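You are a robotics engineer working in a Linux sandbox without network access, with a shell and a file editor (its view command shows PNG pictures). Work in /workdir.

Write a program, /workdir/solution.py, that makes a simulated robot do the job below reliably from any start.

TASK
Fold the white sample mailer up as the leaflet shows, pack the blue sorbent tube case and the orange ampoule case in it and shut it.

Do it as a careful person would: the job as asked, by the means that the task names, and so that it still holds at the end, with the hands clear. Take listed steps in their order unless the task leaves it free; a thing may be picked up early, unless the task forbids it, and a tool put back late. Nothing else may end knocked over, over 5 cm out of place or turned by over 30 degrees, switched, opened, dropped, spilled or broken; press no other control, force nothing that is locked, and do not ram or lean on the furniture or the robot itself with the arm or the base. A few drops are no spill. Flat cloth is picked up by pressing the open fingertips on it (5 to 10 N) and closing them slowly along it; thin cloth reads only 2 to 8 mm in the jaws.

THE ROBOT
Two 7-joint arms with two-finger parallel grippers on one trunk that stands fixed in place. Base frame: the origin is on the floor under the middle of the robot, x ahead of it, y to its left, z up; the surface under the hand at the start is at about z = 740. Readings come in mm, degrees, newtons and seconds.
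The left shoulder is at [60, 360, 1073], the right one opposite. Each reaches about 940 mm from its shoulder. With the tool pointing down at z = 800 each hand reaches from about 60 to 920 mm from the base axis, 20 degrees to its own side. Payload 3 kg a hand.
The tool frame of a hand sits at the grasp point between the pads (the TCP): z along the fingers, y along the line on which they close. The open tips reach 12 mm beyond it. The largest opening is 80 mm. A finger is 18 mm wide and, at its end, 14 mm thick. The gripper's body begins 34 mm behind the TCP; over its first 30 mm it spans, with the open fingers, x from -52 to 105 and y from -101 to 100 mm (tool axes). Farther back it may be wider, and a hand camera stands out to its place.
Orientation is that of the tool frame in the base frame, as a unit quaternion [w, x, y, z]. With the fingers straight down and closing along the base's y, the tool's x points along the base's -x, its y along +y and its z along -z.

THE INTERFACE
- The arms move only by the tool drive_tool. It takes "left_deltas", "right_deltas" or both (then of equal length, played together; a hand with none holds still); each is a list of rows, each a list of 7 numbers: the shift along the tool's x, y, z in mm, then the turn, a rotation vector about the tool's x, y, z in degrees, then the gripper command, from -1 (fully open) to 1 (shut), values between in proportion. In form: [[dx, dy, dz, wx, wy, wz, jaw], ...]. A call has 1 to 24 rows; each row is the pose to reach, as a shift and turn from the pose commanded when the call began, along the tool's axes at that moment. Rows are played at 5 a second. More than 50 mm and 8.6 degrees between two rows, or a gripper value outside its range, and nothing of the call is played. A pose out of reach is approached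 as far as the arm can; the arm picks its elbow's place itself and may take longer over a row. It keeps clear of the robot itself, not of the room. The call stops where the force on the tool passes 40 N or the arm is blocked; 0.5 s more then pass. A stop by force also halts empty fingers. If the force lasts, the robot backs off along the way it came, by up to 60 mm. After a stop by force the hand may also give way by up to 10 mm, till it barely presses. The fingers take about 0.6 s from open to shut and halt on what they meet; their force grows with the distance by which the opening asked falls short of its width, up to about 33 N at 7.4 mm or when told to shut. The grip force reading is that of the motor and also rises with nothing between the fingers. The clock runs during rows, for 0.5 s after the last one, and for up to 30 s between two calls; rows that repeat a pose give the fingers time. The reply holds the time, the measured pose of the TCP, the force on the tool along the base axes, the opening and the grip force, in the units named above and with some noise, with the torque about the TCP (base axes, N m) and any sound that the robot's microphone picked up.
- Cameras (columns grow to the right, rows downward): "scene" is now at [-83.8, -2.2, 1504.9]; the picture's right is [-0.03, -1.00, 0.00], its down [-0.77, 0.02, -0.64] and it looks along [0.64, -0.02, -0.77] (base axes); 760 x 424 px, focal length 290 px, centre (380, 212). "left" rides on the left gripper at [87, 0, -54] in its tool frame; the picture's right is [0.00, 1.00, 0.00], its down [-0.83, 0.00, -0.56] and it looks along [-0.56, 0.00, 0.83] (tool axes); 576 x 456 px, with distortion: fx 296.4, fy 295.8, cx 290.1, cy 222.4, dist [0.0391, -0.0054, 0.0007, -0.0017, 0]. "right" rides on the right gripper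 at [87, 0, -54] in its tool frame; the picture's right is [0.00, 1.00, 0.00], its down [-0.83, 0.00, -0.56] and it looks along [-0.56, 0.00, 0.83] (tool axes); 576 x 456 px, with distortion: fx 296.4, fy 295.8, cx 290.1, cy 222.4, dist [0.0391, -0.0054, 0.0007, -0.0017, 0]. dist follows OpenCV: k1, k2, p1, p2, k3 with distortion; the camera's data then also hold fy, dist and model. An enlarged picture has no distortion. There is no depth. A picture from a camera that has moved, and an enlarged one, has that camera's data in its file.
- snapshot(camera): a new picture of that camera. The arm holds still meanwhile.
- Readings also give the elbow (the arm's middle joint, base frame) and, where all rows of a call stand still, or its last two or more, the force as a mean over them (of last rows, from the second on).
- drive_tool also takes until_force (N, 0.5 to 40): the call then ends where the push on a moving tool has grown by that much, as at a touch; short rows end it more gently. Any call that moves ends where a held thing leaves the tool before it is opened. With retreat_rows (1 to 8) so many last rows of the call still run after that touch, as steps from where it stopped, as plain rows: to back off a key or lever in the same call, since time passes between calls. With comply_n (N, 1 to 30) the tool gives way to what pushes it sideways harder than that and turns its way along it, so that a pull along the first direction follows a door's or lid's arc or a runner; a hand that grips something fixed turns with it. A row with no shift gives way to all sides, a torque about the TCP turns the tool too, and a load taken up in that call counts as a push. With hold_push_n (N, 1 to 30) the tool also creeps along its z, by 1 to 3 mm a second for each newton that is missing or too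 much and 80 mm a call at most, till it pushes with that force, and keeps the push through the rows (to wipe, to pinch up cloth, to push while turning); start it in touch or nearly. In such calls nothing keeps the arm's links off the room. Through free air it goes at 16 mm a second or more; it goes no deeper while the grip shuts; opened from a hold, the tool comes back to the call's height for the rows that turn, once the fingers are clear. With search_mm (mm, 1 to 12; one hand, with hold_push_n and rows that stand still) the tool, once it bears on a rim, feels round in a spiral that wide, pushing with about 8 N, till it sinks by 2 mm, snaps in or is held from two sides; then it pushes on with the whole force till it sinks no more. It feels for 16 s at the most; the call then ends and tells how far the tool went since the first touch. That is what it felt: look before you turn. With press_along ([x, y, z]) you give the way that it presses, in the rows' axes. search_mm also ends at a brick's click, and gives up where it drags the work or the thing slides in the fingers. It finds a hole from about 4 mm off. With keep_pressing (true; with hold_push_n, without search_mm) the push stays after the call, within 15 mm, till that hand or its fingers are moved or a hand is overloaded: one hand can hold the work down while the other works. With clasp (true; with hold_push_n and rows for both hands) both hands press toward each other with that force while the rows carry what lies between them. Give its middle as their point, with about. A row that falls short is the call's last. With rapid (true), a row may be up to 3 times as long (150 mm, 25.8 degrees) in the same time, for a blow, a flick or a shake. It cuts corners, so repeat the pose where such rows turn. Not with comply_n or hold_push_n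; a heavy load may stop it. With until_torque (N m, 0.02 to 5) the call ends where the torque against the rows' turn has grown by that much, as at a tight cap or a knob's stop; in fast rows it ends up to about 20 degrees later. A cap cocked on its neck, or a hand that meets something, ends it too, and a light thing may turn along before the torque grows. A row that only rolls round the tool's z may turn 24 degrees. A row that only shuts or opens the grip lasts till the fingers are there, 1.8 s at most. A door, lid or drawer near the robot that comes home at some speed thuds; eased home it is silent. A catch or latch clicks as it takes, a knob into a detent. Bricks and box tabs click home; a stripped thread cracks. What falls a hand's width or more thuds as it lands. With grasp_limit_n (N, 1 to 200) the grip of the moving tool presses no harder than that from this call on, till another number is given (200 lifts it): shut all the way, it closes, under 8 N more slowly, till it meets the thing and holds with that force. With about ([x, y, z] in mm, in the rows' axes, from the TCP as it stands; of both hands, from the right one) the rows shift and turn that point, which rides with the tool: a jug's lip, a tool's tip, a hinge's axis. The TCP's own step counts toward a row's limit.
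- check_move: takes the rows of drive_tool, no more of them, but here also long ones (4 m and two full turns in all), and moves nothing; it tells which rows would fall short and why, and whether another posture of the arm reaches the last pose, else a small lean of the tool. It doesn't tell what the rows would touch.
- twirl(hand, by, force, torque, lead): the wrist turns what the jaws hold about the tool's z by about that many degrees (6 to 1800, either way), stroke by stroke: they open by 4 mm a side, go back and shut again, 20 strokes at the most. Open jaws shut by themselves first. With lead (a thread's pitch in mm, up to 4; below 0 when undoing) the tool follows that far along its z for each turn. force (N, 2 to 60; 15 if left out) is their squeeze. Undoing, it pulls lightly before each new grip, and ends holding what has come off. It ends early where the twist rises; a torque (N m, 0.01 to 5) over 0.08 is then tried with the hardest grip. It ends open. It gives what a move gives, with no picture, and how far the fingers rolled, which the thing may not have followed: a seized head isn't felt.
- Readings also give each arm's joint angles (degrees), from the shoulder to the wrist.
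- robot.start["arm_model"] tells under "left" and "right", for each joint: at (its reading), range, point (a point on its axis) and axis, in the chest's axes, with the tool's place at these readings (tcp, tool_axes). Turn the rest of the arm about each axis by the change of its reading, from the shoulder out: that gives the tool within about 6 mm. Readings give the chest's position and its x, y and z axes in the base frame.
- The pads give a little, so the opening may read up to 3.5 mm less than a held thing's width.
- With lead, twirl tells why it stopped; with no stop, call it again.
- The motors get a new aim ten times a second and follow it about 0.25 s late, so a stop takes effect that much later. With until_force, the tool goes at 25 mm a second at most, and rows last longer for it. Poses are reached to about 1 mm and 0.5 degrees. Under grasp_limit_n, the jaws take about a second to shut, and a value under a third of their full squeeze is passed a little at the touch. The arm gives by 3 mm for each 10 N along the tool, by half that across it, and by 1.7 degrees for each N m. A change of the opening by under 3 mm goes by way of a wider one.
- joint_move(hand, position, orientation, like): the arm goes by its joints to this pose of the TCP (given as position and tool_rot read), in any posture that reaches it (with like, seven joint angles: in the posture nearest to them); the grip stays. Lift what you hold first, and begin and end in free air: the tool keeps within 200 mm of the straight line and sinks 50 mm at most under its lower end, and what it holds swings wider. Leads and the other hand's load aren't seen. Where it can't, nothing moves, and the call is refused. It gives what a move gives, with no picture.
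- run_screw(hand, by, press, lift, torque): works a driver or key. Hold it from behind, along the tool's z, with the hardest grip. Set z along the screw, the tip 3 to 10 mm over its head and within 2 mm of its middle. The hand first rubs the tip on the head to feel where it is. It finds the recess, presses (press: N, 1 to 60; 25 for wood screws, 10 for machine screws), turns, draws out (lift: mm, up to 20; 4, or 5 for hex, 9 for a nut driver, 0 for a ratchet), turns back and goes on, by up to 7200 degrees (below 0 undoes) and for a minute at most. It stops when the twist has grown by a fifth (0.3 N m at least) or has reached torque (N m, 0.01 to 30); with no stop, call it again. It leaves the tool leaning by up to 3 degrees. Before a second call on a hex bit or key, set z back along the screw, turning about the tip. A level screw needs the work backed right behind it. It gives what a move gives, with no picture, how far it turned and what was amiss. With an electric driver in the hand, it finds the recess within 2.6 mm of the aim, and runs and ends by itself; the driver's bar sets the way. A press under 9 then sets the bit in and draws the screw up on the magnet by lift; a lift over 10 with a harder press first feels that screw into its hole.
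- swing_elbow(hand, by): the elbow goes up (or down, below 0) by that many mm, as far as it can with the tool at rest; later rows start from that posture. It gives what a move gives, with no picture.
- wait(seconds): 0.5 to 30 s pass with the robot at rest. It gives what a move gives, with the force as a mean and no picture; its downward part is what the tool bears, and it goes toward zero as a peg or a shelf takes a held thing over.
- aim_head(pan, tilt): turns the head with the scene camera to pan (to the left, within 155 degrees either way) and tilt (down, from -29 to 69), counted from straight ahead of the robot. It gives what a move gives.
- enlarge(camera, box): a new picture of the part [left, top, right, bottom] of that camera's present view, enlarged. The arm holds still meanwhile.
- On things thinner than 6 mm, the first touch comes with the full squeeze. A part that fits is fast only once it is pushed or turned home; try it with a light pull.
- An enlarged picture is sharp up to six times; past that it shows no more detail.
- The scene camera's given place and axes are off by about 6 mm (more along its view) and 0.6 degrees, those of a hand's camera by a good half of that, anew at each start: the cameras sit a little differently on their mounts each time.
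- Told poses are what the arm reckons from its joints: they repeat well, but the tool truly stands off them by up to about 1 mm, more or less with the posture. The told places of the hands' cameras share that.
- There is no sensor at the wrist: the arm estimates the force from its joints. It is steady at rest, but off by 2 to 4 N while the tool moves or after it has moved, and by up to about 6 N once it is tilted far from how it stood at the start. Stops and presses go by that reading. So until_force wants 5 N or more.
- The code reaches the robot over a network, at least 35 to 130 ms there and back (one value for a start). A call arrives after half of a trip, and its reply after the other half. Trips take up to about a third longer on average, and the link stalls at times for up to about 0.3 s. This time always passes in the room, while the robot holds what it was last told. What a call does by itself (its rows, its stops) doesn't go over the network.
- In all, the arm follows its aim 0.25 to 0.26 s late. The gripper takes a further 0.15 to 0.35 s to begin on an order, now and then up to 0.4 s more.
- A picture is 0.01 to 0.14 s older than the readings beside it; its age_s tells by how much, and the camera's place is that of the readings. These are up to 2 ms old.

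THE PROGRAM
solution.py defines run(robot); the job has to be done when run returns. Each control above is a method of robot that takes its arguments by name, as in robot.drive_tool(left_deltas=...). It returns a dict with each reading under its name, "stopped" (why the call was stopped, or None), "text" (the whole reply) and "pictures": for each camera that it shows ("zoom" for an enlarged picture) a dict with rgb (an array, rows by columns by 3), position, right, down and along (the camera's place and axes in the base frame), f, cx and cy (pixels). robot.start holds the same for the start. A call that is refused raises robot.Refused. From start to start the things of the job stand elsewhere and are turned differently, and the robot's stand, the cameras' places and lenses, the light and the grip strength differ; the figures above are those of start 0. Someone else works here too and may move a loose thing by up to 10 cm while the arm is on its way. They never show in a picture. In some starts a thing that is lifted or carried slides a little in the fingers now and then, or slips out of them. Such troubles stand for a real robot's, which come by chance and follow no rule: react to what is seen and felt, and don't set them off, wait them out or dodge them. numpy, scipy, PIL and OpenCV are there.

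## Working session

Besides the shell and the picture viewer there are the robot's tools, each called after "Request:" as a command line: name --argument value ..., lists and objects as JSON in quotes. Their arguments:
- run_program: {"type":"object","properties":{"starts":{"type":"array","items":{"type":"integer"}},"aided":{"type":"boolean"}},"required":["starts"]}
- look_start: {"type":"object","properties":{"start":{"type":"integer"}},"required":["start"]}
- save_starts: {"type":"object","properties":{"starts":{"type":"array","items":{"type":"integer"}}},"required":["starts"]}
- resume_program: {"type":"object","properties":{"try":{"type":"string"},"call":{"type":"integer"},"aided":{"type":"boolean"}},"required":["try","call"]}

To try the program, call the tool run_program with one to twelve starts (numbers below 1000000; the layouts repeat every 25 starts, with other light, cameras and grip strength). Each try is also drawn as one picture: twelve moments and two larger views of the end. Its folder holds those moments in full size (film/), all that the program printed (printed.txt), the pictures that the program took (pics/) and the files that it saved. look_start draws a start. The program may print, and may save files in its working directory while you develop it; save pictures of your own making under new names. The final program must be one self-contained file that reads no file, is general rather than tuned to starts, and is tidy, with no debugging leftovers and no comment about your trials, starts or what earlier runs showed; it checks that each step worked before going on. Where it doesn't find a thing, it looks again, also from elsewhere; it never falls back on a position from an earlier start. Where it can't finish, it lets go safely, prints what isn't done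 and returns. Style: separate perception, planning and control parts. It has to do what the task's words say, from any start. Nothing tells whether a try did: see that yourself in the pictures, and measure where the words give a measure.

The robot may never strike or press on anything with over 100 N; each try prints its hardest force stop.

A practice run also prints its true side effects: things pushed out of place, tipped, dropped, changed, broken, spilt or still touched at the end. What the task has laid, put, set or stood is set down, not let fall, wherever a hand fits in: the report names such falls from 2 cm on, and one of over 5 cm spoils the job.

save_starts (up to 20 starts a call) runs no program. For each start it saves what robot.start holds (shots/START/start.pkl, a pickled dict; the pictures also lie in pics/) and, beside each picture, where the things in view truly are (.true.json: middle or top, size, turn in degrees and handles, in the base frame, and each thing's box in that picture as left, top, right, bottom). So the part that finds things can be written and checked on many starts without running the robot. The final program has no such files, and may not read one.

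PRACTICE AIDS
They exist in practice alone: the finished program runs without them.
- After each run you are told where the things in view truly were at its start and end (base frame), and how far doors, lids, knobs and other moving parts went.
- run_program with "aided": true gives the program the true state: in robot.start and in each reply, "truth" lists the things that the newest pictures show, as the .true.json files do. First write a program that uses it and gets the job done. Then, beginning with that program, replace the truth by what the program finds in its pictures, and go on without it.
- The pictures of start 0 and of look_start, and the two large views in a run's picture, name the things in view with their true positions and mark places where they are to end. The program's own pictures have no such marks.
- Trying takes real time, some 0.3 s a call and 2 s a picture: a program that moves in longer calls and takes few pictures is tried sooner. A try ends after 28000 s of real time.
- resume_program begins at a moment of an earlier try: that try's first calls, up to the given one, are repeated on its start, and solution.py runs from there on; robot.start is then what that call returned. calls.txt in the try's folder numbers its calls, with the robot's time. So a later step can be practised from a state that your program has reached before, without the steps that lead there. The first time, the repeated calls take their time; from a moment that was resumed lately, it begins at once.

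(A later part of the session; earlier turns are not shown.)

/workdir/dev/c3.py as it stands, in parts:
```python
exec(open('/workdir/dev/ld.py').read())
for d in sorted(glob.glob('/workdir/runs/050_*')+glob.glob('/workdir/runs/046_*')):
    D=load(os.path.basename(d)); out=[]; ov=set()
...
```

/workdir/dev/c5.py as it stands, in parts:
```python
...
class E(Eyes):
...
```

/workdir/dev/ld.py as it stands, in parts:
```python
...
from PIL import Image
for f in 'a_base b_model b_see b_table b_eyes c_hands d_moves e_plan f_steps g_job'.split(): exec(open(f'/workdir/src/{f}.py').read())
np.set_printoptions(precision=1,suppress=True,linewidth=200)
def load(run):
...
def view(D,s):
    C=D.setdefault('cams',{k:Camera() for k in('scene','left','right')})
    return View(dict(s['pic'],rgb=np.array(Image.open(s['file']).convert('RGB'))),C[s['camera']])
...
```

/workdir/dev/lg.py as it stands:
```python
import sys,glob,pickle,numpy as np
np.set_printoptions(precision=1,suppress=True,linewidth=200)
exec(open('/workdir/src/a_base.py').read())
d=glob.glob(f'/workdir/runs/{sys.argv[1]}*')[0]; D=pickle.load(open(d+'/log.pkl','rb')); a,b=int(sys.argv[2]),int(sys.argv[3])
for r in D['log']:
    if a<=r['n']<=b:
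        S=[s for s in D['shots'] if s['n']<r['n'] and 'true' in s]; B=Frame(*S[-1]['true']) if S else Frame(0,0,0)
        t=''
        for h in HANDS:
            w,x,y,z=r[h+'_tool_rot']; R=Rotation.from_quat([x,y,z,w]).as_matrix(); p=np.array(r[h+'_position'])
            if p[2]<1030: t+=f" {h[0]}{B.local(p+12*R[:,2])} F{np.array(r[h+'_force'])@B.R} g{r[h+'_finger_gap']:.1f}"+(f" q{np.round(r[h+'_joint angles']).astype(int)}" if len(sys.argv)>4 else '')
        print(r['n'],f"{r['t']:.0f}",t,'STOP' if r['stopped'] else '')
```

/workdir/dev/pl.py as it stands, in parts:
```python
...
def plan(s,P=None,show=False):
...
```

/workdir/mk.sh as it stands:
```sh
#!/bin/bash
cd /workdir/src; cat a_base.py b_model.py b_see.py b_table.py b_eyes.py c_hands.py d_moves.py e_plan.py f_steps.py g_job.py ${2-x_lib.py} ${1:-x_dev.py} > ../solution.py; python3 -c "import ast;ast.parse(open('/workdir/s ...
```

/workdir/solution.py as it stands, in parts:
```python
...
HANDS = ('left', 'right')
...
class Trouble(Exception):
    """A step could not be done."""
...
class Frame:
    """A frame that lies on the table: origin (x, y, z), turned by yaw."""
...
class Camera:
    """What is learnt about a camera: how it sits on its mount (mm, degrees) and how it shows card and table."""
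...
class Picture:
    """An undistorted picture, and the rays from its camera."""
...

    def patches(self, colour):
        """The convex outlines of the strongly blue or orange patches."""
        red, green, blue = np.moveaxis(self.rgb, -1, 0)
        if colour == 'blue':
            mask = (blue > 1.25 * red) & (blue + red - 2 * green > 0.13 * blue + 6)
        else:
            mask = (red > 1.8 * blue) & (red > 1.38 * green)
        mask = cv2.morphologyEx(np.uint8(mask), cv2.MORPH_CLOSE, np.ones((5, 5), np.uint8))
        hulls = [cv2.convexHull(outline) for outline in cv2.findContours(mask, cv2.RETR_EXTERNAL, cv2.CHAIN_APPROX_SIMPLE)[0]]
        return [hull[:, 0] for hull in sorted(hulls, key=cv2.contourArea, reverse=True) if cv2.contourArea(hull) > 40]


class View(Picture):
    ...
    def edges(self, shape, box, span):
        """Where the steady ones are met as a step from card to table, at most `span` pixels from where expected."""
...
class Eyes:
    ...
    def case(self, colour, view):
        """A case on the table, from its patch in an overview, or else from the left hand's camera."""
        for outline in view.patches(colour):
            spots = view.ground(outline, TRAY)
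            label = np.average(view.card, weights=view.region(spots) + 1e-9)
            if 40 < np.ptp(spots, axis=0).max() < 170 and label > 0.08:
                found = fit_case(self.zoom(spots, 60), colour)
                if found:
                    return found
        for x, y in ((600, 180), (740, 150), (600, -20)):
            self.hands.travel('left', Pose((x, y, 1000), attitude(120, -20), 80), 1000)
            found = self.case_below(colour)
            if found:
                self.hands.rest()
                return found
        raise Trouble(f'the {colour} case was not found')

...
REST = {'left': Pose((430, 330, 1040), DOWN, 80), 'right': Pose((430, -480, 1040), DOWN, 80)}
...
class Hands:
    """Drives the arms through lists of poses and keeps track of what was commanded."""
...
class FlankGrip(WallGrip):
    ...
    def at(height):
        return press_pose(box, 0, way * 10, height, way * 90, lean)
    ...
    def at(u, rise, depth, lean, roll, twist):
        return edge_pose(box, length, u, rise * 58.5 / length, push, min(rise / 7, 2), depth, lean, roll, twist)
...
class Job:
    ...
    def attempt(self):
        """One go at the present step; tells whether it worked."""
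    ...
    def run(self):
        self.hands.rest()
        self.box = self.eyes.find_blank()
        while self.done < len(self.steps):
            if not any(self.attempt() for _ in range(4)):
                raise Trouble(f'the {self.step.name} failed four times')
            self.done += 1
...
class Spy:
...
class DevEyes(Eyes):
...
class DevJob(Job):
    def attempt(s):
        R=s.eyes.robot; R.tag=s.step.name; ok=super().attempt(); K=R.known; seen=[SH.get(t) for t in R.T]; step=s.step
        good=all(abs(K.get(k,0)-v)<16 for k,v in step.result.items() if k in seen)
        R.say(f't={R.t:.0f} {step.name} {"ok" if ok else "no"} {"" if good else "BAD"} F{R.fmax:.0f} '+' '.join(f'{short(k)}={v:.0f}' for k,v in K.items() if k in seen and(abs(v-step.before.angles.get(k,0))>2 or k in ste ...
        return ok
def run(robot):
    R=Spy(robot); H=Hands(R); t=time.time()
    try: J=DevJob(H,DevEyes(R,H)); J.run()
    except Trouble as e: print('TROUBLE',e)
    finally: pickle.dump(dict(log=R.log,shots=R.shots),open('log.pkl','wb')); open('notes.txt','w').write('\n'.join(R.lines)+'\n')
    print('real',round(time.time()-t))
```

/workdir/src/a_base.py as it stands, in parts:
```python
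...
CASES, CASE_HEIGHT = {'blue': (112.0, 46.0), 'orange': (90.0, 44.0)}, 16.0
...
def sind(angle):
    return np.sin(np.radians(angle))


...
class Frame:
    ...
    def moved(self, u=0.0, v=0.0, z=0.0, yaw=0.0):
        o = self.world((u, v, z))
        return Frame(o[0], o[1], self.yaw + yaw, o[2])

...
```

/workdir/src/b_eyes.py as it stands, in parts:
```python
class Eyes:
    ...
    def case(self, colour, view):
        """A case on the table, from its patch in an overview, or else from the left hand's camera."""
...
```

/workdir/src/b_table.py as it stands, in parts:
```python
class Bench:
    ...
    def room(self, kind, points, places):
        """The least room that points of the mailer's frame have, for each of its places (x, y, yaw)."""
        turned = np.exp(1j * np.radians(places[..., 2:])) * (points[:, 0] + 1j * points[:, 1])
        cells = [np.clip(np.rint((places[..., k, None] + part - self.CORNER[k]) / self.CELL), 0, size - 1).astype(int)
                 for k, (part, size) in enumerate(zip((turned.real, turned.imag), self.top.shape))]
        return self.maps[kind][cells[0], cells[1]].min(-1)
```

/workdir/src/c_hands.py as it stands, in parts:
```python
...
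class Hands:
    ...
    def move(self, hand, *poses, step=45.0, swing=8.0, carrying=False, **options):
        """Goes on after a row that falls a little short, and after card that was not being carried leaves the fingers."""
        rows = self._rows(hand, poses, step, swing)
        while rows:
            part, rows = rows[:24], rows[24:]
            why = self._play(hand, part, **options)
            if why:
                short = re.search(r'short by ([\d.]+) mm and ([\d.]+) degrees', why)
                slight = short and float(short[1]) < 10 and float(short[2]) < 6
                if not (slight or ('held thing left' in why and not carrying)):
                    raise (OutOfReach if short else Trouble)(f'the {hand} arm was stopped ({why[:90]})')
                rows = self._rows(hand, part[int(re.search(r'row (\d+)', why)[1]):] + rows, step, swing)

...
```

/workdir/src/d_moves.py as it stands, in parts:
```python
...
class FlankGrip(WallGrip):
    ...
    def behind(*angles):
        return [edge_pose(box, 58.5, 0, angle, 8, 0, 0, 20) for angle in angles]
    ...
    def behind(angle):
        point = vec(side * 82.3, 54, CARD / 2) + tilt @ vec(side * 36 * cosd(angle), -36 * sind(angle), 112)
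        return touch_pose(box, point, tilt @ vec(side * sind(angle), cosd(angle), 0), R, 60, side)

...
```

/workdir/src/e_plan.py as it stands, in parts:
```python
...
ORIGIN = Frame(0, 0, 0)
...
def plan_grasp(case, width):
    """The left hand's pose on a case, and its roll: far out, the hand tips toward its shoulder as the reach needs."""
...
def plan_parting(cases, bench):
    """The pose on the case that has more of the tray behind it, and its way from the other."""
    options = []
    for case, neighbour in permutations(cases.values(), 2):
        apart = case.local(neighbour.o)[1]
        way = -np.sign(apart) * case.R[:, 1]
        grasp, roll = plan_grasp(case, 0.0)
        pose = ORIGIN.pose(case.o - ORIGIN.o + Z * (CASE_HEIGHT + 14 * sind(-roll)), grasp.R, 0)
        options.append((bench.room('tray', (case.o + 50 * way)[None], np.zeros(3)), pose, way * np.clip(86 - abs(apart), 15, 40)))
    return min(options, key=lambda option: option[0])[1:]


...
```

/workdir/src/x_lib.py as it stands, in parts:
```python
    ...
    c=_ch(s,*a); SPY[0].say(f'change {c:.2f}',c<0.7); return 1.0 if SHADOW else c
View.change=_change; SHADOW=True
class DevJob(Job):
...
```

```bash
cd /workdir && sed -i "s#glob.glob('/workdir/runs/050_\*')+glob.glob('/workdir/runs/046_\*')#sum([glob.glob(f'/workdir/runs/{a}_*') for a in sys.argv[1:]],[])#" dev/c3.py && python3 dev/c3.py 050 051 | cut -c1-260; grep -n "case\|below" runs/051_start57/notes.txt | tail -22 | cut -c1-140; sed -n 345,372p runs/051_start57/calls.txt | cut -c1-100; cat src/x_e3.py
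```

```text
/050_start18 [('b', 1, 0), ('o', 1, 0)] s21b[-3 -4] s21o[-2 -4] s22o[-2 -4] s25b[-3 -4] s25o[-2 -4] l27b[0 6] l27o[0 4] s39o[-2 -4] l41b[1 10] l41o[0 6]
s/050_start2 [('b', 1, 0), ('o', 7, 2), ('o', 8, 1), ('o', 8, 2)] s22b[0 2] l24bNONE l24o[-1  2] l26b[-1  0] l26o[-2  0] s29o[0 2] s32b[0 2] l34bNONE l34o[-1  2] l36b[-1  0] l36o[-2  0] l39b[-2 -1] s52o[0 2] l54b[-1  2] l54o[-2  0]
/050_start31 [('b', 1, 0), ('o', 3, 1), ('o', 4, 2)] s27b[0 -1] s27o[-1  0] l33b[0 0] l33o[0 -1] s50b[0 -2] s50o[-1  0] l53b[1 -1] l53o[1 0]
/050_start63 [('b', 1, 0), ('o', 5, 0), ('o', 5, 1), ('o', 6, 0)] s20b[0 2] l22bNONE l22o[-3  2] l24b[-3  1] l24o[-3 -1] s28o[0 1] s31b[0 2] l33bNONE l33o[-3  2] l35b[-3  1] l35o[-3 -1] l38b[-1  1] l38o[-2 -2] s50o[0 1] l52b[-2  3] l52o[-2  1]
s/050_start7 [('b', 1, 0), ('o', 6, 2), ('o', 6, 3), ('o', 7, 3)] s21b[3 -1] s26o[4 0] s29b[3 -1] l31b[-4  0] s47o[4 0] l49b[-4 -3] l49o[-5  0]
/051_start50 [('b', 1, 0), ('o', 4, 2), ('o', 6, 2), ('o', 7, 2), ('o', 8, 2), ('o', 8, 3), ('o', 9, 2), ('o', 10, 2), ('o', 11, 3)] s21b[-3  0] s22o[-3  0] s342b[-3  1] l344b[7 5] l344o[8 5] s358b[0 0] s361b[0 0] s363o[-3  0] l365o[8 4] s379bNONE s403bNONE
/051_start51 [('b', 0, None), ('b', 1, 0), ('o', 1, 0)] s22b[2 -1] s23o[1 -1] s345b[2 -1] l347b[-2  1] l347o[-2  3] s361bNONE s364b[1 0] s366o[1 -1] l368o[-2  1] s381bNONE s404bNONE
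/051_start52 [('b', 0, None), ('b', 1, 0), ('b', 2, 0), ('b', 2, 1), ('o', 8, 4), ('o', 9, 3), ('o', 9, 4)] s21b[3 -2] s22o[3 -1] s345b[3 -2] l347b[4 -3] s360b[2 1] s363b[2 0] s365oNONE l367o[3 -2] s381bNONE s390bNONE s392bNONE s436bNONE l438bNONE l440bNONE s4
/051_start53 [('b', 1, 0), ('o', 5, 1), ('o', 6, 1)] s21b[-4  2] s22o[-4  3]
/051_start54 [('b', 1, 0), ('o', 2, 0), ('o', 3, 0), ('o', 4, 0), ('o', 5, 0), ('o', 5, 1), ('o', 6, 0)] s21b[-7  1] s22o[-6  0] s413b[-7  0] l415b[-1 -1] l415o[-2 -1] s428b[-3 -2] s431b[-3 -2] s433o[-6  0] l435o[-2  0] s448bNONE
/051_start55 [('b', 0, None), ('b', 1, 0), ('o', 8, 3), ('o', 9, 3)] s21b[3 -1] s21o[4 -1] s22o[4 -1] s365b[3 -1] s365o[4 0] l367b[-5  4] l367o[-5  8] s381b[1 -1] s384b[1 0] s387o[4 -1] l389o[-5  4] s403bNONE s427bNONE
/051_start57 [('b', 1, 0), ('o', 6, 1), ('o', 7, 1), ('o', 7, 2)] s21b[2 0] s22o[2 1] s352b[2 0] l354b[0 -2] s371b[2 0] s371o[2 1] l375b[0 -2] l375o[0 0] s392b[2 0] s392o[2 0] l394b[0 -2] l394o[0 0] s411b[2 0] s411o[2 0] l413b[0 -2] l413o[0 -1]
/051_start58 [('b', 1, 0), ('o', 6, 0), ('o', 6, 1), ('o', 7, 1)] s21b[-3 -2] s22o[-3 -3]
4:[21] case blue [853.5  96.3  79.1] err [ 1.7 -0.2] 0.1
5:[22] case orange [771.7 112.2  79.1] err [1.6 1. ] 0.1
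71:[352] case blue [853.6  96.3  79.1] err [ 1.7 -0.1] 0.1
72:[354] below blue [852.5  98.2  79.1] err [ 0.1 -1.5] 0.1
74:[366] t=756 blue case no  F4 B=84 L=-64 lt=88 T=64
76:[371] case blue [826.  107.5  79.4] err [1.5 0.2] -0.6
77:[375] below blue [824.2 109.7  79.4] err [-0.4 -1.8] -0.6
79:[387] t=781 blue case no  F3 B=84 L=-64 lt=88 T=64
81:[392] case blue [825.9 107.5  79.4] err [1.5 0.2] -0.6
82:[394] below blue [824.2 109.6  79.4] err [-0.3 -1.9] -0.6
84:[406] t=805 blue case no  F4 B=84 L=-64 lt=88 T=64
86:[411] case blue [825.9 107.5  79.4] err [1.5 0.2] -0.6
87:[413] below blue [824.  109.6  79.4] err [-0.3 -2.1] -0.6
89:[425] t=829 blue case no  F5 B=84 L=-64 lt=88 T=64
345 731.6 s drive_tool
346 731.6 s enlarge
347 731.8 s enlarge
348 731.9 s enlarge
349 732.0 s enlarge
350 732.4 s enlarge
351 732.5 s enlarge
352 732.5 s enlarge
353 737.2 s drive_tool
354 737.2 s enlarge
355 738.6 s drive_tool
356 740.1 s drive_tool
357 741.5 s drive_tool
358 742.8 s drive_tool
359 744.0 s drive_tool
360 749.1 s drive_tool
361 750.2 s wait
362 750.9 s drive_tool
363 752.1 s drive_tool
364 753.2 s drive_tool
365 754.4 s drive_tool
366 755.5 s drive_tool
367 755.5 s enlarge
368 755.7 s enlarge
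369 756.2 s enlarge
370 756.2 s enlarge
371 756.3 s enlarge
372 761.0 s drive_tool
def run(robot):
    R=Spy(robot); H=Hands(R); t=time.time()
    try:
        J=DevJob(H,DevEyes(R,H)); H.rest(); J.box=J.eyes.find_blank(); J.survey(); E=J.eyes
        for colour in CASES:
            width=CASES[colour][1]; E.packed(colour,J.box,2.8)
            case=E.case(colour,E.overview())
            H.travel('left', plan_grasp(case, width)[0].shifted(Z * 70).opened(80), 880)
            case=E.case_below(colour) or case
            pose,roll=plan_grasp(case,width); pick_up(H,pose,width); E.enlarge('left',kind=Picture)
            t_=[v for k,v in R.T.items() if k.startswith(colour)][0]
            R.say(f"held roll {roll} gap {H.measured('left').gap} {pose.R.T@(np.array(t_['centre'])-H.measured('left').p)} tilt {t_['tilt']} F{R.fmax:.0f}")
            set_down(H,pose,width); H.rest()
    except Trouble as e: print('TROUBLE',e)
    finally: pickle.dump(dict(log=R.log,shots=R.shots),open('log.pkl','wb')); open('notes.txt','w').write('\n'.join(R.lines)+'\n')
```

```bash
cd /workdir && python3 dev/sh.py 051_start52:365 051_start52:381 051_start57:371 051_start54:433; grep -n "case orange\|below orange" runs/051_start52/notes.txt | head -3; python3 dev/lg.py 051_start57 353 360
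```

```text
051_start52:365 365 orange case agree at truth [0.0, 0.0] {'lid': -63, 'tuck': 64}
051_start52:381 381 orange case agree at truth [0.1, 0.01] {'lid': -63, 'tuck': 64}
051_start57:371 371 blue case agree at truth [0.0, 0.0] {'back': 84, 'lid': -64, 'tuck': 64}
051_start54:433 433 orange case agree at truth [0.0, 0.0] {'back': 84, 'lid': -63, 'left top': 82, 'left inner': 97, 'tuck': 64}
5:[22] case orange [772.1 183.2  70.5] err [ 3.3 -0.9] -0.5
74:[365] case orange [771.9 183.2  70.5] err [ 3.3 -1.1] -0.5
75:[367] below orange [770.6 183.3  70. ] err [ 3.6 -2.4] -1.0
353 737  l[-274.8  242.6   85.4] F[-2.7  0.3  0.9] g79.6 
355 739  l[-275.6  242.4   40.1] F[-0.1  0.5  0.5] g65.9 
356 740  l[-275.8  242.2   30.9] F[-0.7  2.8  1.3] g65.9 STOP
357 742  l[-275.8  242.4   31. ] F[-0.9  2.2  1.1] g65.9 
358 743  l[-277.1  235.4   59.8] F[-0.8  2.1 -0.3] g65.9 
359 744  l[-277.1  235.4   60. ] F[-1.   1.7  0.9] g65.9 
360 749  
```

View /workdir/v.png

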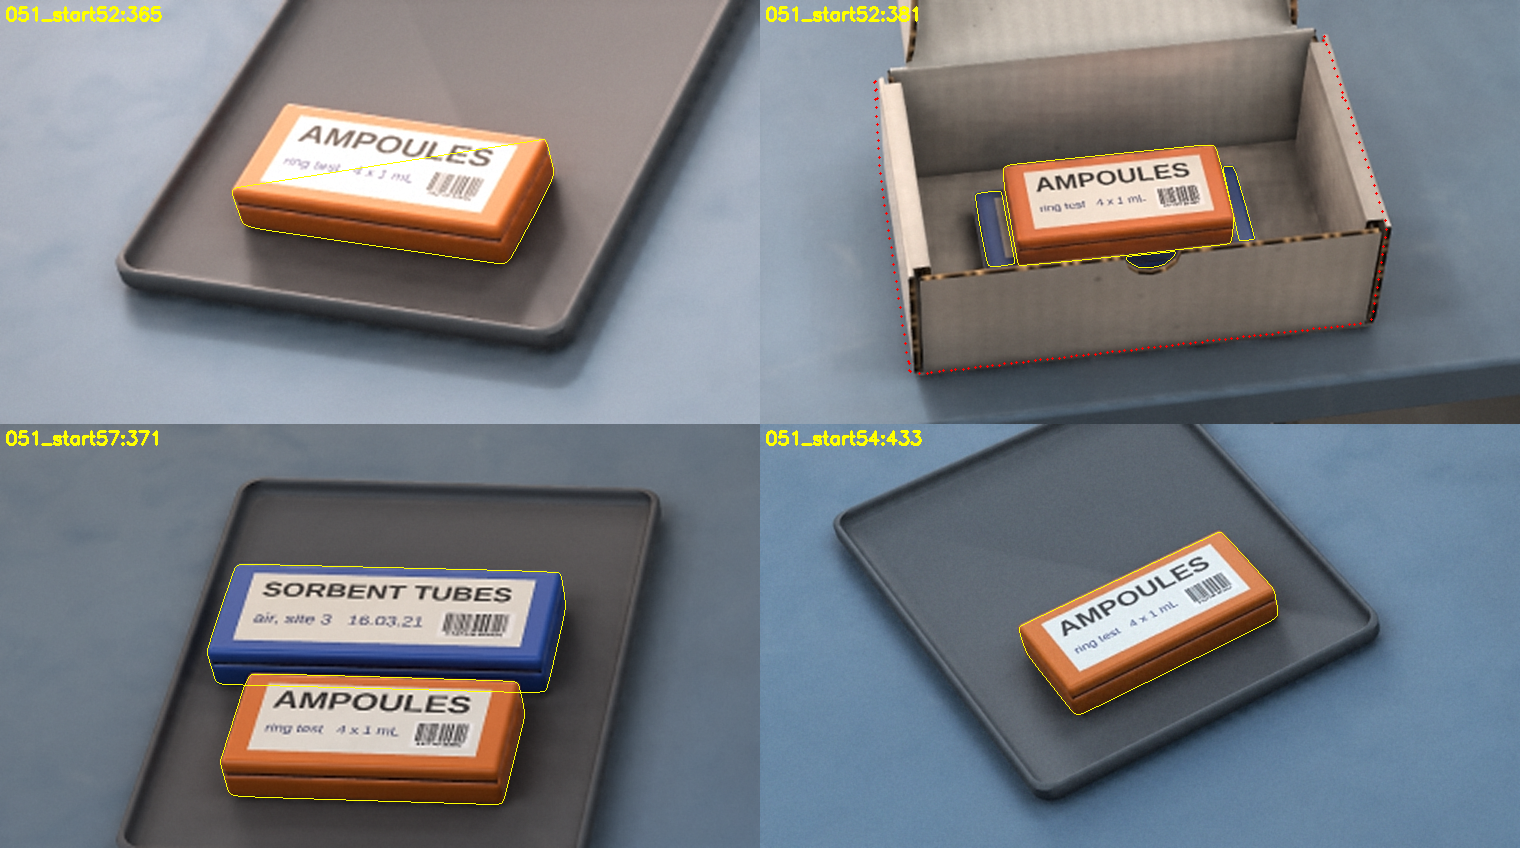

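```bash
cd /workdir && grep -n "mask = (red" runs/051_start50/solution.py && python3 - <<'E'
exec(open('/workdir/dev/ld.py').read())
D=load('051_start52'); s=[s for s in D['shots'] if s['n']==365][0]; im=cv2.GaussianBlur(np.float32(Image.open(s['file']).convert('RGB')),(0,0),.9)+4
for p in((290,112),(275,130),(400,126),(500,139),(255,165),(300,225),(140,260),(400,60)): c=im[p[1],p[0]]; print(p,c,round(c[0]/c[2],2),round(c[0]/c[1],2))
E
```

```text
247:            mask = (red > 1.6 * blue) & (red > 1.27 * green)
(290, 112) [258.2 200.9 153.9] 1.68 1.29
(275, 130) [258.4 197.5 148.4] 1.74 1.31
(400, 126) [255.8 198.4 152.4] 1.68 1.29
(500, 139) [257.4 193.7 144.6] 1.78 1.33
(255, 165) [258.9 196.7 148.4] 1.74 1.32
(300, 225) [115.6  56.4  20.6] 5.6 2.05
(140, 260) [89.9 84.9 83.8] 1.07 1.06
(400, 60) [155.3 145.2 143.1] 1.09 1.07
```

```bash
cd /workdir && cat > dev/ed.py <<'E'
def sub(f,a,b,n=1):
    p=f'/workdir/src/{f}.py'; s=open(p).read(); assert s.count(a)>=1,(f,a)
    if n: assert s.count(a)==n,(f,a,s.count(a))
    open(p,'w').write(s.replace(a,b))
E
python3 - <<'E'
exec(open('/workdir/dev/ed.py').read())
sub('b_see','''    def patches(self, colour):
        """The convex outlines of the strongly blue or orange patches."""''','''    def patches(self, colour, purity=0.5):
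        """The convex outlines of the blue or orange patches; a higher purity tells orange from brown cut edges."""''')
sub('b_see','(red > 1.8 * blue) & (red > 1.38 * green)','(red > (1 + purity) * blue) & (red > (1 + 0.45 * purity) * green)')
sub('b_eyes','''        for outline in view.patches(colour):
            top =''','''        for outline in view.patches(colour, purity=0.85):
            top =''')
E
python3 dev/c3.py 050 051 | sed 's/ s[0-9]*bNONE//g; s/\[(.*)\]//' | cut -c1-220; python3 dev/c5.py 051
cat > src/x_res.py <<'E'
def resume(robot,done,box,offset,cams):
    R=Spy(robot); H=Hands(R); E=DevEyes(R,H); J=DevJob(H,E); J.done=done; J.box=Frame(*box)
    for h in HANDS: H.at[h]=REST[h]
    E.cameras={name:Camera() for name in('scene',*HANDS)}; E.cameras['scene'].offset=np.array(offset); E.cameras['scene'].card,E.cameras['scene'].table=np.array(cams)
    E.whole=Picture(R.snapshot(camera='scene')['pictures']['scene'],E.cameras['scene'])
    try:
        while J.done<len(J.steps):
            if not any(J.attempt() for _ in range(3)): raise Trouble('failed')
            J.done+=1
    except Trouble as e: print('TROUBLE',e)
    finally: pickle.dump(dict(log=R.log,shots=R.shots),open('log.pkl','wb')); open('notes.txt','w').write('\n'.join(R.lines)+'\n')
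E
cat > dev/rs.py <<'E'
# rs.py RUN_startN CALL STEP : builds solution.py to resume there
exec(open('/workdir/dev/ld.py').read())
D=load(sys.argv[1]); view(D,D['shots'][1]); C=D['cams']['scene']; s=[s for s in D['shots'] if s['n']<=int(sys.argv[2])+1 and 'found' in s][-1]
open('/workdir/src/x_tmp.py','w').write(open('/workdir/src/x_res.py').read()+f"def run(robot): resume(robot,{sys.argv[3]},{s['found'].tolist()},{D['offset'].tolist()},{[C.card.tolist(),C.table.tolist()]})\n")
os.system('/workdir/mk.sh x_tmp.py')
E
python3 dev/rs.py 051_start57 366 9; tail -2 solution.py | cut -c1-200
```

```text
/050_start18  s21b[-3 -4] s21o[-1 -3] s22o[-2 -4] s25b[-3 -4] s25o[-1 -3] l27b[0 6] l27o[0 5] s39o[-2 -4] l41b[1 10] l41o[0 6]
s/050_start2  s22b[0 2] l24bNONE l24o[-2  2] l26b[-1  0] l26o[-2  0] s29o[0 2] s32b[0 2] l34bNONE l34o[-1  2] l36b[-1  0] l36o[-2  0] l39b[-2 -1] s52o[0 2] l54b[-1  2] l54o[-2  0]
/050_start31  s27b[0 -1] s27o[-1 -1] l33b[0 0] l33o[0 -1] s50b[0 -2] s50o[-1  0] l53b[1 -1] l53o[1 0]
/050_start63  s20b[0 2] l22bNONE l22o[-3  2] l24b[-3  1] l24o[-3 -1] s28o[0 2] s31b[0 2] l33bNONE l33o[-3  2] l35b[-3  1] l35o[-3  0] l38b[-1  1] l38o[-2 -2] s50o[0 2] l52b[-2  3] l52o[-3  1]
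s/050_start7  s21b[3 -1] s26o[4 0] s29b[3 -1] l31b[-4  0] s47o[4 0] l49b[-4 -3] l49o[-4  0]
/051_start50  s21b[-3  0] s22o[-3  0] s342b[-3  1] l344b[7 5] l344o[8 5] s358b[0 0] s361b[0 0] s363o[-3  0] l365o[8 4]
/051_start51  s22b[2 -1] s23o[1 -1] s345b[2 -1] l347b[-2  1] l347o[-2  2] s364b[1 0] s366o[1 -1] l368o[-2  1]
/051_start52  s21b[3 -2] s22o[3 -1] s345b[3 -2] l347b[4 -3] s360b[2 1] s363b[2 0] s365o[3 -1] l367o[4 -2] l438bNONE l440bNONE l458bNONE l460bNONE
/051_start53  s21b[-4  2] s22o[-4  3]
/051_start54  s21b[-7  1] s22o[-6  0] s413b[-7  0] l415b[-1 -1] l415o[-1 -1] s428b[-3 -2] s431b[-3 -2] s433o[-6  0] l435o[-1  0]
/051_start55  s21b[3 -1] s21o[4 -1] s22o[4 -1] s365b[3 -1] s365o[4 0] l367b[-5  4] l367o[-5  8] s381b[1 -1] s384b[1 0] s387o[4 -1] l389o[-4  4]
/051_start57  s21b[2 0] s22o[2 1] s352b[2 0] l354b[0 -2] s371b[2 0] s371o[2 1] l375b[0 -2] l375o[0 0] s392b[2 0] s392o[2 0] l394b[0 -2] l394o[0 0] s411b[2 0] s411o[2 0] l413b[0 -2] l413o[0 0]
/051_start58  s21b[-3 -2] s22o[-3 -3]
/051_start50 340b00 358b11 361o00 379o11 shut True e0.40 t1.74 L93 B84
/051_start51 343b00 361b11 364o00 381o11 shut True e0.33 t1.90 L94 B88
/051_start52 343b00 360b11 363o00 381o11 390o11 392o11 434o00 453o00
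/051_start53 
/051_start54 411b00 428b11 431o00 448o11 shut True e0.44 t1.85 L96 B84
/051_start55 363b00 381b11 384o00 403o11 shut True e0.40 t1.85 L96 B84
/051_start57 350b00 369b00 390b00 409b00
/051_start58 
    finally: pickle.dump(dict(log=R.log,shots=R.shots),open('log.pkl','wb')); open('notes.txt','w').write('\n'.join(R.lines)+'\n')
def run(robot): resume(robot,9,[612.8486838485926, -177.71240256802938, -90.00543734459106],[1.8490421818135763, -5.570799659271794, -0.762039084783545, -0.3455343067137789, 0.2106391298984103, 0.1744
```

Request:
resume_program --try "051_start57" --call 366 --aided true

```text
start 57: the program ran to its end; ended at 1017 s after 282 calls; force stops 3, the hardest at 41 N; side effects: none; picture: runs/052_start57/film.png
truly, at the start (base frame, mm): white sample mailer middle [647.0, -219.0, 741.0], turned -127.0 degrees; blue sorbent tube case middle [854.0, 98.0, 752.0], turned -101.0 degrees; white sample mailer inside top [651.0, -222.0, 743.0], turned -127.0 degrees; orange ampoule case middle [771.0, 114.0, 752.0], turned -101.0 degrees; white sample mailer right outer wall middle [573.0, -317.0, 741.0], turned to -0.0 degrees (shut 90.0, open 0.0); white sample mailer right wall top middle [553.0, -344.0, 741.0], turned to 0.0 degrees (shut 90.0, open 0.0); white sample mailer right back ear middle [644.0, -360.0, 741.0], turned to 0.0 degrees (shut 90.0, open 0.0); white sample mailer right inner wall middle [534.0, -369.0, 741.0], turned to 0.0 degrees (shut 90.0, open 0.0); white sample mailer right front ear middle [513.0, -260.0, 741.0], turned to -0.0 degrees (shut 90.0, open 0.0); white sample mailer back wall middle [714.0, -270.0, 741.0], turned to -0.0 degrees (shut 90.0, open 0.0); white sample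 mailer front wall middle [581.0, -169.0, 741.0], turned to 0.0 degrees (shut 90.0, open 0.0); white sample mailer right lid wing middle [717.0, -402.0, 741.0], turned to 0.0 degrees (shut 90.0, open 0.0); white sample mailer lid middle [779.0, -319.0, 741.0], turned to -0.0 degrees (shut 90.0, open 0.0); grey post tray middle [812.0, 106.0, 744.0], turned -101.0 degrees; white sample mailer left front ear middle [651.0, -79.0, 741.0], turned to -0.0 degrees (shut 90.0, open 0.0); white sample mailer left back ear middle [782.0, -178.0, 741.0], turned to 0.0 degrees (shut 90.0, open 0.0)
truly, at the end (base frame, mm): white sample mailer middle [611.0, -178.0, 741.0], turned -90.0 degrees; blue sorbent tube case middle [804.0, 116.0, 752.0], turned -100.0 degrees; white sample mailer inside top [615.0, -178.0, 743.0], turned -90.0 degrees; orange ampoule case middle [757.0, 117.0, 752.0], turned -100.0 degrees; white sample mailer right wall top middle [611.0, -269.0, 801.0], turned to 88.6 degrees (shut 90.0, open 0.0); white sample mailer right front ear middle [580.0, -269.0, 771.0], turned to 89.4 degrees (shut 90.0, open 0.0); white sample mailer right outer wall middle [611.0, -272.0, 771.0], turned to 89.5 degrees (shut 90.0, open 0.0); white sample mailer right inner wall middle [611.0, -265.0, 772.0], turned to 90.7 degrees (shut 90.0, open 0.0); white sample mailer right lid wing middle [714.0, -258.0, 838.0], turned to 97.0 degrees (shut 90.0, open 0.0); white sample mailer front wall middle [556.0, -178.0, 771.0], turned to 87.8 degrees (shut 90.0, open 0.0)
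truly, parts that move: white sample mailer right outer wall turns from 90 (shut) to 0 (open) degrees: -0 at the start, -0.1 to 90.4 on the way, 89.5 at the end; white sample mailer right wall top turns from 90 (shut) to 0 (open) degrees: 0 at the start, -0.3 to 93.4 on the way, 88.6 at the end; white sample mailer right back ear turns from 90 (shut) to 0 (open) degrees: 0 at the start, -31.1 to 146.9 on the way, 89.4 at the end; white sample mailer right inner wall turns from 90 (shut) to 0 (open) degrees: 0 at the start, 0 to 109.8 on the way, 90.7 at the end; white sample mailer right front ear turns from 90 (shut) to 0 (open) degrees: -0 at the start, -9.5 to 147.7 on the way, 89.4 at the end; white sample mailer back wall turns from 90 (shut) to 0 (open) degrees: -0 at the start, -0 to 148.9 on the way, 83.8 at the end; white sample mailer front wall turns from 90 (shut) to 0 (open) degrees: 0 at the start, 0 to 141 on the way, 87.8 at the end; white sample mailer right lid wing turns from 90 (shut) to 0 (open) degrees: 0 at the start, -0.5 to 172 on the way, 97 at the end
blue case: the left arm was stopped (stopped in row 2 (left hand): the force on the tool passed its limit at 41 N (the readings)
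blue case: the left arm was stopped (stopped in row 2 (left hand): the force on the tool passed its limit at 40 N (the readings)
blue case: the left arm was stopped (stopped in row 3 (left hand): the force on the tool passed its limit at 40 N (the readings)
TROUBLE failed
```

```bash
cd /workdir && cat runs/052_start57/notes.txt | cut -c1-150 | head -40; python3 dev/lg.py 052_start57 1 45 q | cut -c1-120
```

```text
[2] mailer moved [ 0. -0. -0.] err [-0.5  1.8  0. ] agree [1.0, 0.01]
[5] case blue [825.9 107.5  79.4] err [1.5 0.2] -0.6
[6] case orange [771.7 112.2  79.1] err [1.6 1. ] 0.1
[12] > left hand out of reach, approached as far as the arm can: row 3 (row 3: the arm is stretched; short by 4.0 mm 
[13] > left hand out of reach, approached as far as the arm can: row 1 (row 1: the arm is stretched; short by 4.0 mm 
[14] > left hand out of reach, approached as far as the arm can: row 1 (row 1: the arm is stretched; short by 4.0 mm 
[15] > left hand out of reach, approached as far as the arm can: row 1 (row 1: the arm is stretched; short by 3.0 mm 
[16] > left hand out of reach, approached as far as the arm can: row 1 (row 1: the arm is stretched; short by 4.0 mm 
[17] > left hand out of reach, approached as far as the arm can: row 1 (row 1: the arm is stretched; short by 4.0 mm 
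[18] > left hand out of reach, approached as far as the arm can: row 1 (row 1: the arm is stretched; short by 3.0 mm 
[19] > left hand out of reach, approached as far as the arm can: row 1 (row 1: the arm is stretched; short by 4.0 mm 
[20] > left hand out of reach, approached as far as the arm can: row 1 (row 1: the arm is stretched; short by 4.0 mm 
[21] > left hand out of reach, approached as far as the arm can: row 1 (row 1: the arm is stretched; short by 4.0 mm 
[22] > left hand out of reach, approached as far as the arm can: row 1 (row 1: the arm is stretched; short by 4.0 mm 
[23] > left hand out of reach, approached as far as the arm can: row 1 (row 1: the arm is stretched; short by 3.0 mm 
[24] > left hand out of reach, approached as far as the arm can: row 1 (row 1: the arm is stretched; short by 4.0 mm 
[25] > left hand out of reach, approached as far as the arm can: row 1 (row 1: the arm is stretched; short by 4.0 mm 
[26] > left hand out of reach, approached as far as the arm can: row 1 (row 1: the arm is stretched; short by 4.0 mm 
[27] > left hand out of reach, approached as far as the arm can: row 1 (row 1: the arm is stretched; short by 4.0 mm 
[28] > left hand out of reach, approached as far as the arm can: row 1 (row 1: the arm is stretched; short by 3.0 mm 
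[29] > left hand out of reach, approached as far as the arm can: row 1 (row 1: the arm is stretched; short by 3.0 mm 
[30] > left hand out of reach, approached as far as the arm can: row 1 (row 1: the arm is stretched; short by 3.0 mm 
[31] > left hand out of reach, approached as far as the arm can: row 1 (row 1: the arm is stretched; short by 3.0 mm 
[32] > left hand out of reach, approached as far as the arm can: row 1 (row 1: the arm is stretched; short by 3.0 mm 
[33] > left hand out of reach, approached as far as the arm can: row 1 (row 1: the arm is stretched; short by 3.0 mm 
[34] > left hand out of reach, approached as far as the arm can: row 1 (row 1: the arm is stretched; short by 3.0 mm 
[35] > left hand out of reach, approached as far as the arm can: row 1 (row 1: the arm is stretched; short by 3.0 mm 
[36] > left hand out of reach, approached as far as the arm can: row 1 (row 1: the arm is stretched; short by 3.0 mm 
[37] > left hand out of reach, approached as far as the arm can: row 1 (row 1: the arm is stretched; short by 3.0 mm 
[38] > left hand out of reach, approached as far as the arm can: row 1 (row 1: the arm is stretched; short by 4.0 mm 
[39] > left hand out of reach, approached as far as the arm can: row 1 (row 1: the arm is stretched; short by 3.0 mm 
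[40] > left hand out of reach, approached as far as the arm can: row 1 (row 1: the arm is stretched; short by 4.0 mm 
[41] > left hand out of reach, approached as far as the arm can: row 1 (row 1: the arm is stretched; short by 3.0 mm 
[42] > left hand out of reach, approached as far as the arm can: row 1 (row 1: the arm is stretched; short by 4.0 mm 
[43] > left hand out of reach, approached as far as the arm can: row 1 (row 1: the arm is stretched; short by 3.0 mm 
[44] > left hand out of reach, approached as far as the arm can: row 1 (row 1: the arm is stretched; short by 4.0 mm 
[45] > left hand out of reach, approached as far as the arm can: row 1 (row 1: the arm is stretched; short by 4.0 mm 
[46] > left hand out of reach, approached as far as the arm can: row 1 (row 1: the arm is stretched; short by 3.0 mm 
[47] > left hand out of reach, approached as far as the arm can: row 1 (row 1: the arm is stretched; short by 3.0 mm 
[48] > left hand out of reach, approached as far as the arm can: row 1 (row 1: the arm is stretched; short by 4.0 mm 
7 761  l[-287.6  214.5   49.4] F[-0.7  1.   0.6] g0.0 q[ 12  70  13  48 -14  59 -77] 
8 762  l[-287.7  214.5   49.6] F[-1.9  1.4  0.9] g0.0 q[ 12  70  13  48 -14  59 -77] 
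9 763  l[-285.4  215.3   50.6] F[-1.8  2.   0.5] g0.0 q[ 12  70  13  47 -14  60 -77] 
10 765  l[-285.3  215.3   25.3] F[-1.1  3.   1.1] g0.0 q[ 13  74  12  44 -15  59 -78] 
11 766  l[-285.3  215.5   21.4] F[0.2 2.4 6.3] g0.0 q[ 13  75  12  44 -15  59 -78] 
12 767  l[-285.4  223.9   21.4] F[-1.6 -0.7  6.5] g0.0 q[ 15  84  11  26 -13  66 -80] 
13 768  l[-285.2  223.6   21.4] F[-1.3 -0.5  5.7] g0.0 q[ 16  86  11  22 -12  68 -81] 
14 769  l[-285.2  223.6   21.4] F[-1.2  0.3  5.7] g0.0 q[ 16  86  11  22 -12  68 -81] 
15 769  l[-284.4  223.7   21.5] F[-1.  -0.   6.8] g0.0 q[ 15  84  11  25 -12  67 -80] 
16 770  l[-284.2  223.8   21.5] F[-0.9  0.6  7. ] g0.0 q[ 15  83  10  28 -12  66 -80] 
17 771  l[-284.2  224.2   21.5] F[-0.4  1.   9. ] g0.0 q[ 16  82   7  30  -8  64 -80] 
18 772  l[-284.3  224.2   21.5] F[ 0.1 -0.9  9.1] g0.0 q[ 16  83   6  28  -7  65 -81] 
19 772  l[-284.4  224.2   21.5] F[-0.1 -1.4  9.2] g0.0 q[ 17  84   6  26  -7  66 -81] 
20 773  l[-284.4  224.2   21.5] F[-0.2 -2.  10.6] g0.0 q[ 17  84   6  26  -7  66 -81] 
21 774  l[-284.4  224.2   21.5] F[-0.2 -2.4 10.8] g0.0 q[ 17  84   6  26  -7  66 -81] 
22 775  l[-284.4  224.3   21.5] F[ 0.2  0.1 12.3] g0.0 q[ 17  84   6  25  -7  67 -81] 
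23 775  l[-284.4  224.3   21.5] F[ 0.1  0.3 12.1] g0.0 q[ 17  84   6  25  -7  67 -81] 
24 776  l[-284.5  224.3   21.5] F[ 0.2  0.2 12. ] g0.0 q[ 17  84   6  25  -7  67 -81] 
25 777  l[-284.5  224.3   21.5] F[ 0.2  0.1 12.9] g0.0 q[ 17  85   6  24  -7  67 -81] 
26 778  l[-284.5  224.3   21.5] F[-0.2 -0.  12.7] g0.0 q[ 17  85   6  24  -7  67 -81] 
27 779  l[-284.5  224.3   21.5] F[-0.2 -0.  12.8] g0.0 q[ 17  85   6  24  -7  67 -81] 
28 780  l[-284.4  224.7   21.2] F[-0.6  0.3 14. ] g0.0 q[ 17  82   6  28  -6  65 -81] 
29 780  l[-284.3  224.6   21.2] F[ 0.2  1.7 13.5] g0.0 q[ 17  83   6  28  -6  65 -81] 
30 781  l[-284.3  224.5   21.2] F[-0.3  1.3 14.4] g0.0 q[ 17  83   6  27  -6  66 -81] 
31 782  l[-284.4  224.5   21.2] F[-0.3  1.2 14.9] g0.0 q[ 17  83   6  27  -6  66 -81] 
32 783  l[-284.4  224.6   21.2] F[-0.   2.2 14.3] g0.0 q[ 17  83   5  27  -6  66 -81] 
33 783  l[-284.4  224.5   21.2] F[-0.5  1.2 15.6] g0.0 q[ 17  83   5  27  -6  66 -81] 
34 784  l[-284.5  224.6   21.2] F[-0.3  1.1 15.6] g0.0 q[ 17  83   5  27  -6  66 -81] 
35 785  l[-284.5  224.5   21.2] F[ 1.8  3.3 15.4] g0.0 q[ 17  82   3  28  -4  65 -81] 
36 786  l[-284.7  224.5   21.2] F[-0.1 -0.8 17.2] g0.0 q[ 17  84   3  26  -3  66 -82] 
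37 787  l[-284.7  224.6   21.2] F[-0.1 -0.9 17.3] g0.0 q[ 17  84   3  26  -3  66 -82] 
38 788  l[-284.8  224.4   21.2] F[ 2.7  1.7 16.3] g0.0 q[ 18  85   3  24  -4  67 -82] 
39 788  l[-284.9  224.3   21.2] F[ 0.3 -2.6 18.5] g0.0 q[ 17  84   3  26  -3  66 -82] 
40 789  l[-284.9  224.4   21.2] F[ 0.3 -2.4 18.3] g0.0 q[ 18  84   3  26  -3  66 -82] 
41 790  l[-284.9  224.4   21.2] F[ 0.8 -0.2 19. ] g0.0 q[ 18  84   3  26  -3  66 -82] 
42 790  l[-284.9  224.4   21.2] F[ 0.7  0.4 19.7] g0.0 q[ 18  83   3  27  -3  65 -82] 
43 791  l[-285.   224.1   21.2] F[ 0.7 -1.3 20.9] g0.0 q[ 18  84   2  26  -3  66 -82] 
44 792  l[-285.   224.1   21.2] F[ 0.5 -1.  20.5] g0.0 q[ 18  84   2  26  -3  66 -82] 
45 793  l[-285.   224.2   21.2] F[ 0.7 -0.9 20.4] g0.0 q[ 18  84   2  26  -3  66 -82] 
```

```bash
cd /workdir && python3 - <<'E'
exec(open('/workdir/dev/ed.py').read())
sub('c_hands',"""+ rows, step, swing)""","""+ rows, 49.0, 8.5)""")
sub('e_plan','''        way = -np.sign(apart) * case.R[:, 1]
        grasp, roll = plan_grasp(case, 0.0)
        pose = ORIGIN.pose(case.o - ORIGIN.o + Z * (CASE_HEIGHT + 14 * sind(-roll)), grasp.R, 0)
        options.append((bench.room('tray', (case.o + 50 * way)[None], np.zeros(3)), pose, way * np.clip(86 - abs(apart), 15, 40)))
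''','''        goal, behind = (case.moved(v=-np.sign(apart) * way) for way in (np.clip(83 - abs(apart), 12, 40), 50))
        grasp, roll = min((plan_grasp(place, 0.0) for place in (case, goal)), key=lambda plan: plan[1])
        pose = ORIGIN.pose(case.o - ORIGIN.o + Z * (CASE_HEIGHT + 14 * sind(-roll)), grasp.R, 0)
        options.append((bench.room('tray', behind.o[None], np.zeros(3)), pose, goal.o - case.o))
''')
E
python3 dev/rs.py 051_start57 366 9
```

```text
(no output)
```

Request:
resume_program --try "051_start57" --call 366 --aided true

```text
start 57: the program ran to its end; ended at 900 s after 80 calls; force stops 0; side effects: none; picture: runs/053_start57/film.png
truly, at the start (base frame, mm): white sample mailer middle [647.0, -219.0, 741.0], turned -127.0 degrees; blue sorbent tube case middle [854.0, 98.0, 752.0], turned -101.0 degrees; white sample mailer inside top [651.0, -222.0, 743.0], turned -127.0 degrees; orange ampoule case middle [771.0, 114.0, 752.0], turned -101.0 degrees; white sample mailer right outer wall middle [573.0, -317.0, 741.0], turned to -0.0 degrees (shut 90.0, open 0.0); white sample mailer right wall top middle [553.0, -344.0, 741.0], turned to 0.0 degrees (shut 90.0, open 0.0); white sample mailer right back ear middle [644.0, -360.0, 741.0], turned to 0.0 degrees (shut 90.0, open 0.0); white sample mailer right inner wall middle [534.0, -369.0, 741.0], turned to 0.0 degrees (shut 90.0, open 0.0); white sample mailer right front ear middle [513.0, -260.0, 741.0], turned to -0.0 degrees (shut 90.0, open 0.0); white sample mailer back wall middle [714.0, -270.0, 741.0], turned to -0.0 degrees (shut 90.0, open 0.0); white sample mailer front wall middle [581.0, -169.0, 741.0], turned to 0.0 degrees (shut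 90.0, open 0.0); white sample mailer right lid wing middle [717.0, -402.0, 741.0], turned to 0.0 degrees (shut 90.0, open 0.0); white sample mailer lid middle [779.0, -319.0, 741.0], turned to -0.0 degrees (shut 90.0, open 0.0); grey post tray middle [812.0, 106.0, 744.0], turned -101.0 degrees; white sample mailer left front ear middle [651.0, -79.0, 741.0], turned to -0.0 degrees (shut 90.0, open 0.0); white sample mailer left back ear middle [782.0, -178.0, 741.0], turned to 0.0 degrees (shut 90.0, open 0.0)
truly, at the end (base frame, mm): white sample mailer middle [609.0, -181.0, 741.0], turned -91.0 degrees; blue sorbent tube case middle [616.0, -182.0, 751.0], turned -91.0 degrees; orange ampoule case middle [615.0, -181.0, 767.0], turned -91.0 degrees; white sample mailer right wall top middle [607.0, -272.0, 801.0], turned to 88.1 degrees (shut 90.0, open 0.0); white sample mailer right front ear middle [576.0, -271.0, 771.0], turned to 89.4 degrees (shut 90.0, open 0.0); white sample mailer right outer wall middle [607.0, -275.0, 771.0], turned to 89.5 degrees (shut 90.0, open 0.0); white sample mailer right inner wall middle [608.0, -268.0, 772.0], turned to 91.2 degrees (shut 90.0, open 0.0); white sample mailer right lid wing middle [611.0, -261.0, 777.0], turned to 96.9 degrees (shut 90.0, open 0.0); white sample mailer front wall middle [554.0, -181.0, 771.0], turned to 87.4 degrees (shut 90.0, open 0.0); white sample mailer tuck flap middle [559.0, -181.0, 770.0], turned to 85.6 degrees (shut 90.0, open 0.0); white sample mailer lid middle [612.0, -181.0, 798.0], turned to 93.6 degrees (shut 90.0, open 0.0)
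truly, parts that move: white sample mailer right outer wall turns from 90 (shut) to 0 (open) degrees: -0 at the start, -0 to 89.5 on the way, 89.5 at the end; white sample mailer right wall top turns from 90 (shut) to 0 (open) degrees: 0 at the start, 0 to 88.6 on the way, 88.1 at the end; white sample mailer right back ear turns from 90 (shut) to 0 (open) degrees: 0 at the start, 0 to 89.4 on the way, 89.4 at the end; white sample mailer right inner wall turns from 90 (shut) to 0 (open) degrees: 0 at the start, 0 to 91.2 on the way, 91.2 at the end; white sample mailer right front ear turns from 90 (shut) to 0 (open) degrees: -0 at the start, -0 to 89.4 on the way, 89.4 at the end; white sample mailer back wall turns from 90 (shut) to 0 (open) degrees: -0 at the start, -0 to 87.8 on the way, 87.8 at the end; white sample mailer front wall turns from 90 (shut) to 0 (open) degrees: 0 at the start, 0 to 87.8 on the way, 87.4 at the end; white sample mailer right lid wing turns from 90 (shut) to 0 (open) degrees: 0 at the start, 0 to 97 on the way, 96.9 at the end
[80] t=900 lid ok  F11 rw=97 L=94 T=86
```

```bash
cd /workdir && cat runs/053_start57/notes.txt | cut -c1-150 | head -40; python3 dev/lg.py 053_start57 1 16 q | cut -c1-120
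```

```text
[2] mailer moved [ 0. -0.  0.] err [-0.5  1.8  0. ] agree [1.0, 0.01]
[5] case blue [825.8 107.4  79.6] err [1.6 0.1] -0.4
[6] case orange [771.7 112.2  79.1] err [1.6 1. ] 0.1
[15] mailer moved [ 0.1 -0.  -0. ] err [-0.4  1.8  0. ] agree [1.0, 0.01]
[18] case blue [853.6 102.7  79.5] err [ 1.4 -0.2] -0.5
[19] case orange [771.8 112.1  79.1] err [1.7 1.2] 0.1
[21] below blue [852.8 105.   79.6] err [-0.8 -1.3] -0.4
[28] glance moved [0. 0. 0.] err [-0.3  1.8 -0. ] agree [0, 0]
[33] t=802 blue case ok  F8 
[34] mailer moved [-0.5 -1.5 -0.1] err [-0.6  1.6 -0.1] agree [1.0, 0.01]
[37] case orange [772.4 112.1  79.1] err [0.8 0.5] 0.1
[39] below orange [770.8 114.2  79. ] err [-1.  -1.4] -0.0
[46] glance moved [0. 0. 0.] err [-0.6  1.5 -0.1] agree [0, 0]
[53] t=830 orange case ok  F3 
[54] mailer moved [-0.1  0.  -0. ] err [-0.7  1.6 -0.1] agree [1.0, 0.01]
[57] glance moved [0. 0. 0.] err [-0.8  1.3 -0.2] agree [0, 0]
[60] glance moved [0. 0. 0.] err [-0.8  1.3 -0.2] agree [0, 0]
[78] mailer moved [ 3.6 -0.9 -0.8] err [-0.8  1.4  0.2] agree [1.0, 0.0]
[79] change 1.00
[80] t=900 lid ok  F11 rw=97 L=94 T=86
7 762  l[-287.7  214.2   51.8] F[-2.   1.8  1.7] g0.0 q[ 11  61  11  68 -18  39 -73] 
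8 763  l[-287.7  214.3   52.1] F[-2.1  2.1  1.4] g0.0 q[ 11  61  11  68 -18  39 -73] 
9 763  l[-286.1  214.8   53.7] F[-1.9  1.8  1.1] g0.0 q[ 11  61  11  67 -18  39 -73] 
10 765  l[-285.9  214.7   28.8] F[-1.5  2.9  1.1] g0.0 q[ 11  64  11  65 -18  38 -73] 
11 766  l[-285.8  215.    23.8] F[-1.3  0.7  5.9] g0.0 q[ 11  65  11  65 -18  38 -73] 
12 768  l[-281.1  243.3   23.8] F[-1.3 -1.   7.7] g0.0 q[ 13  74  11  47 -17  46 -76] 
13 770  l[-280.8  243.2   49.5] F[-0.6  0.9 -1.9] g0.0 q[ 12  70  12  50 -17  47 -75] 
14 775  
```

```bash
cd /workdir && sed -i 's/SHADOW=True/SHADOW=False/' src/x_lib.py && ./mk.sh
```

```text
(no output)
```

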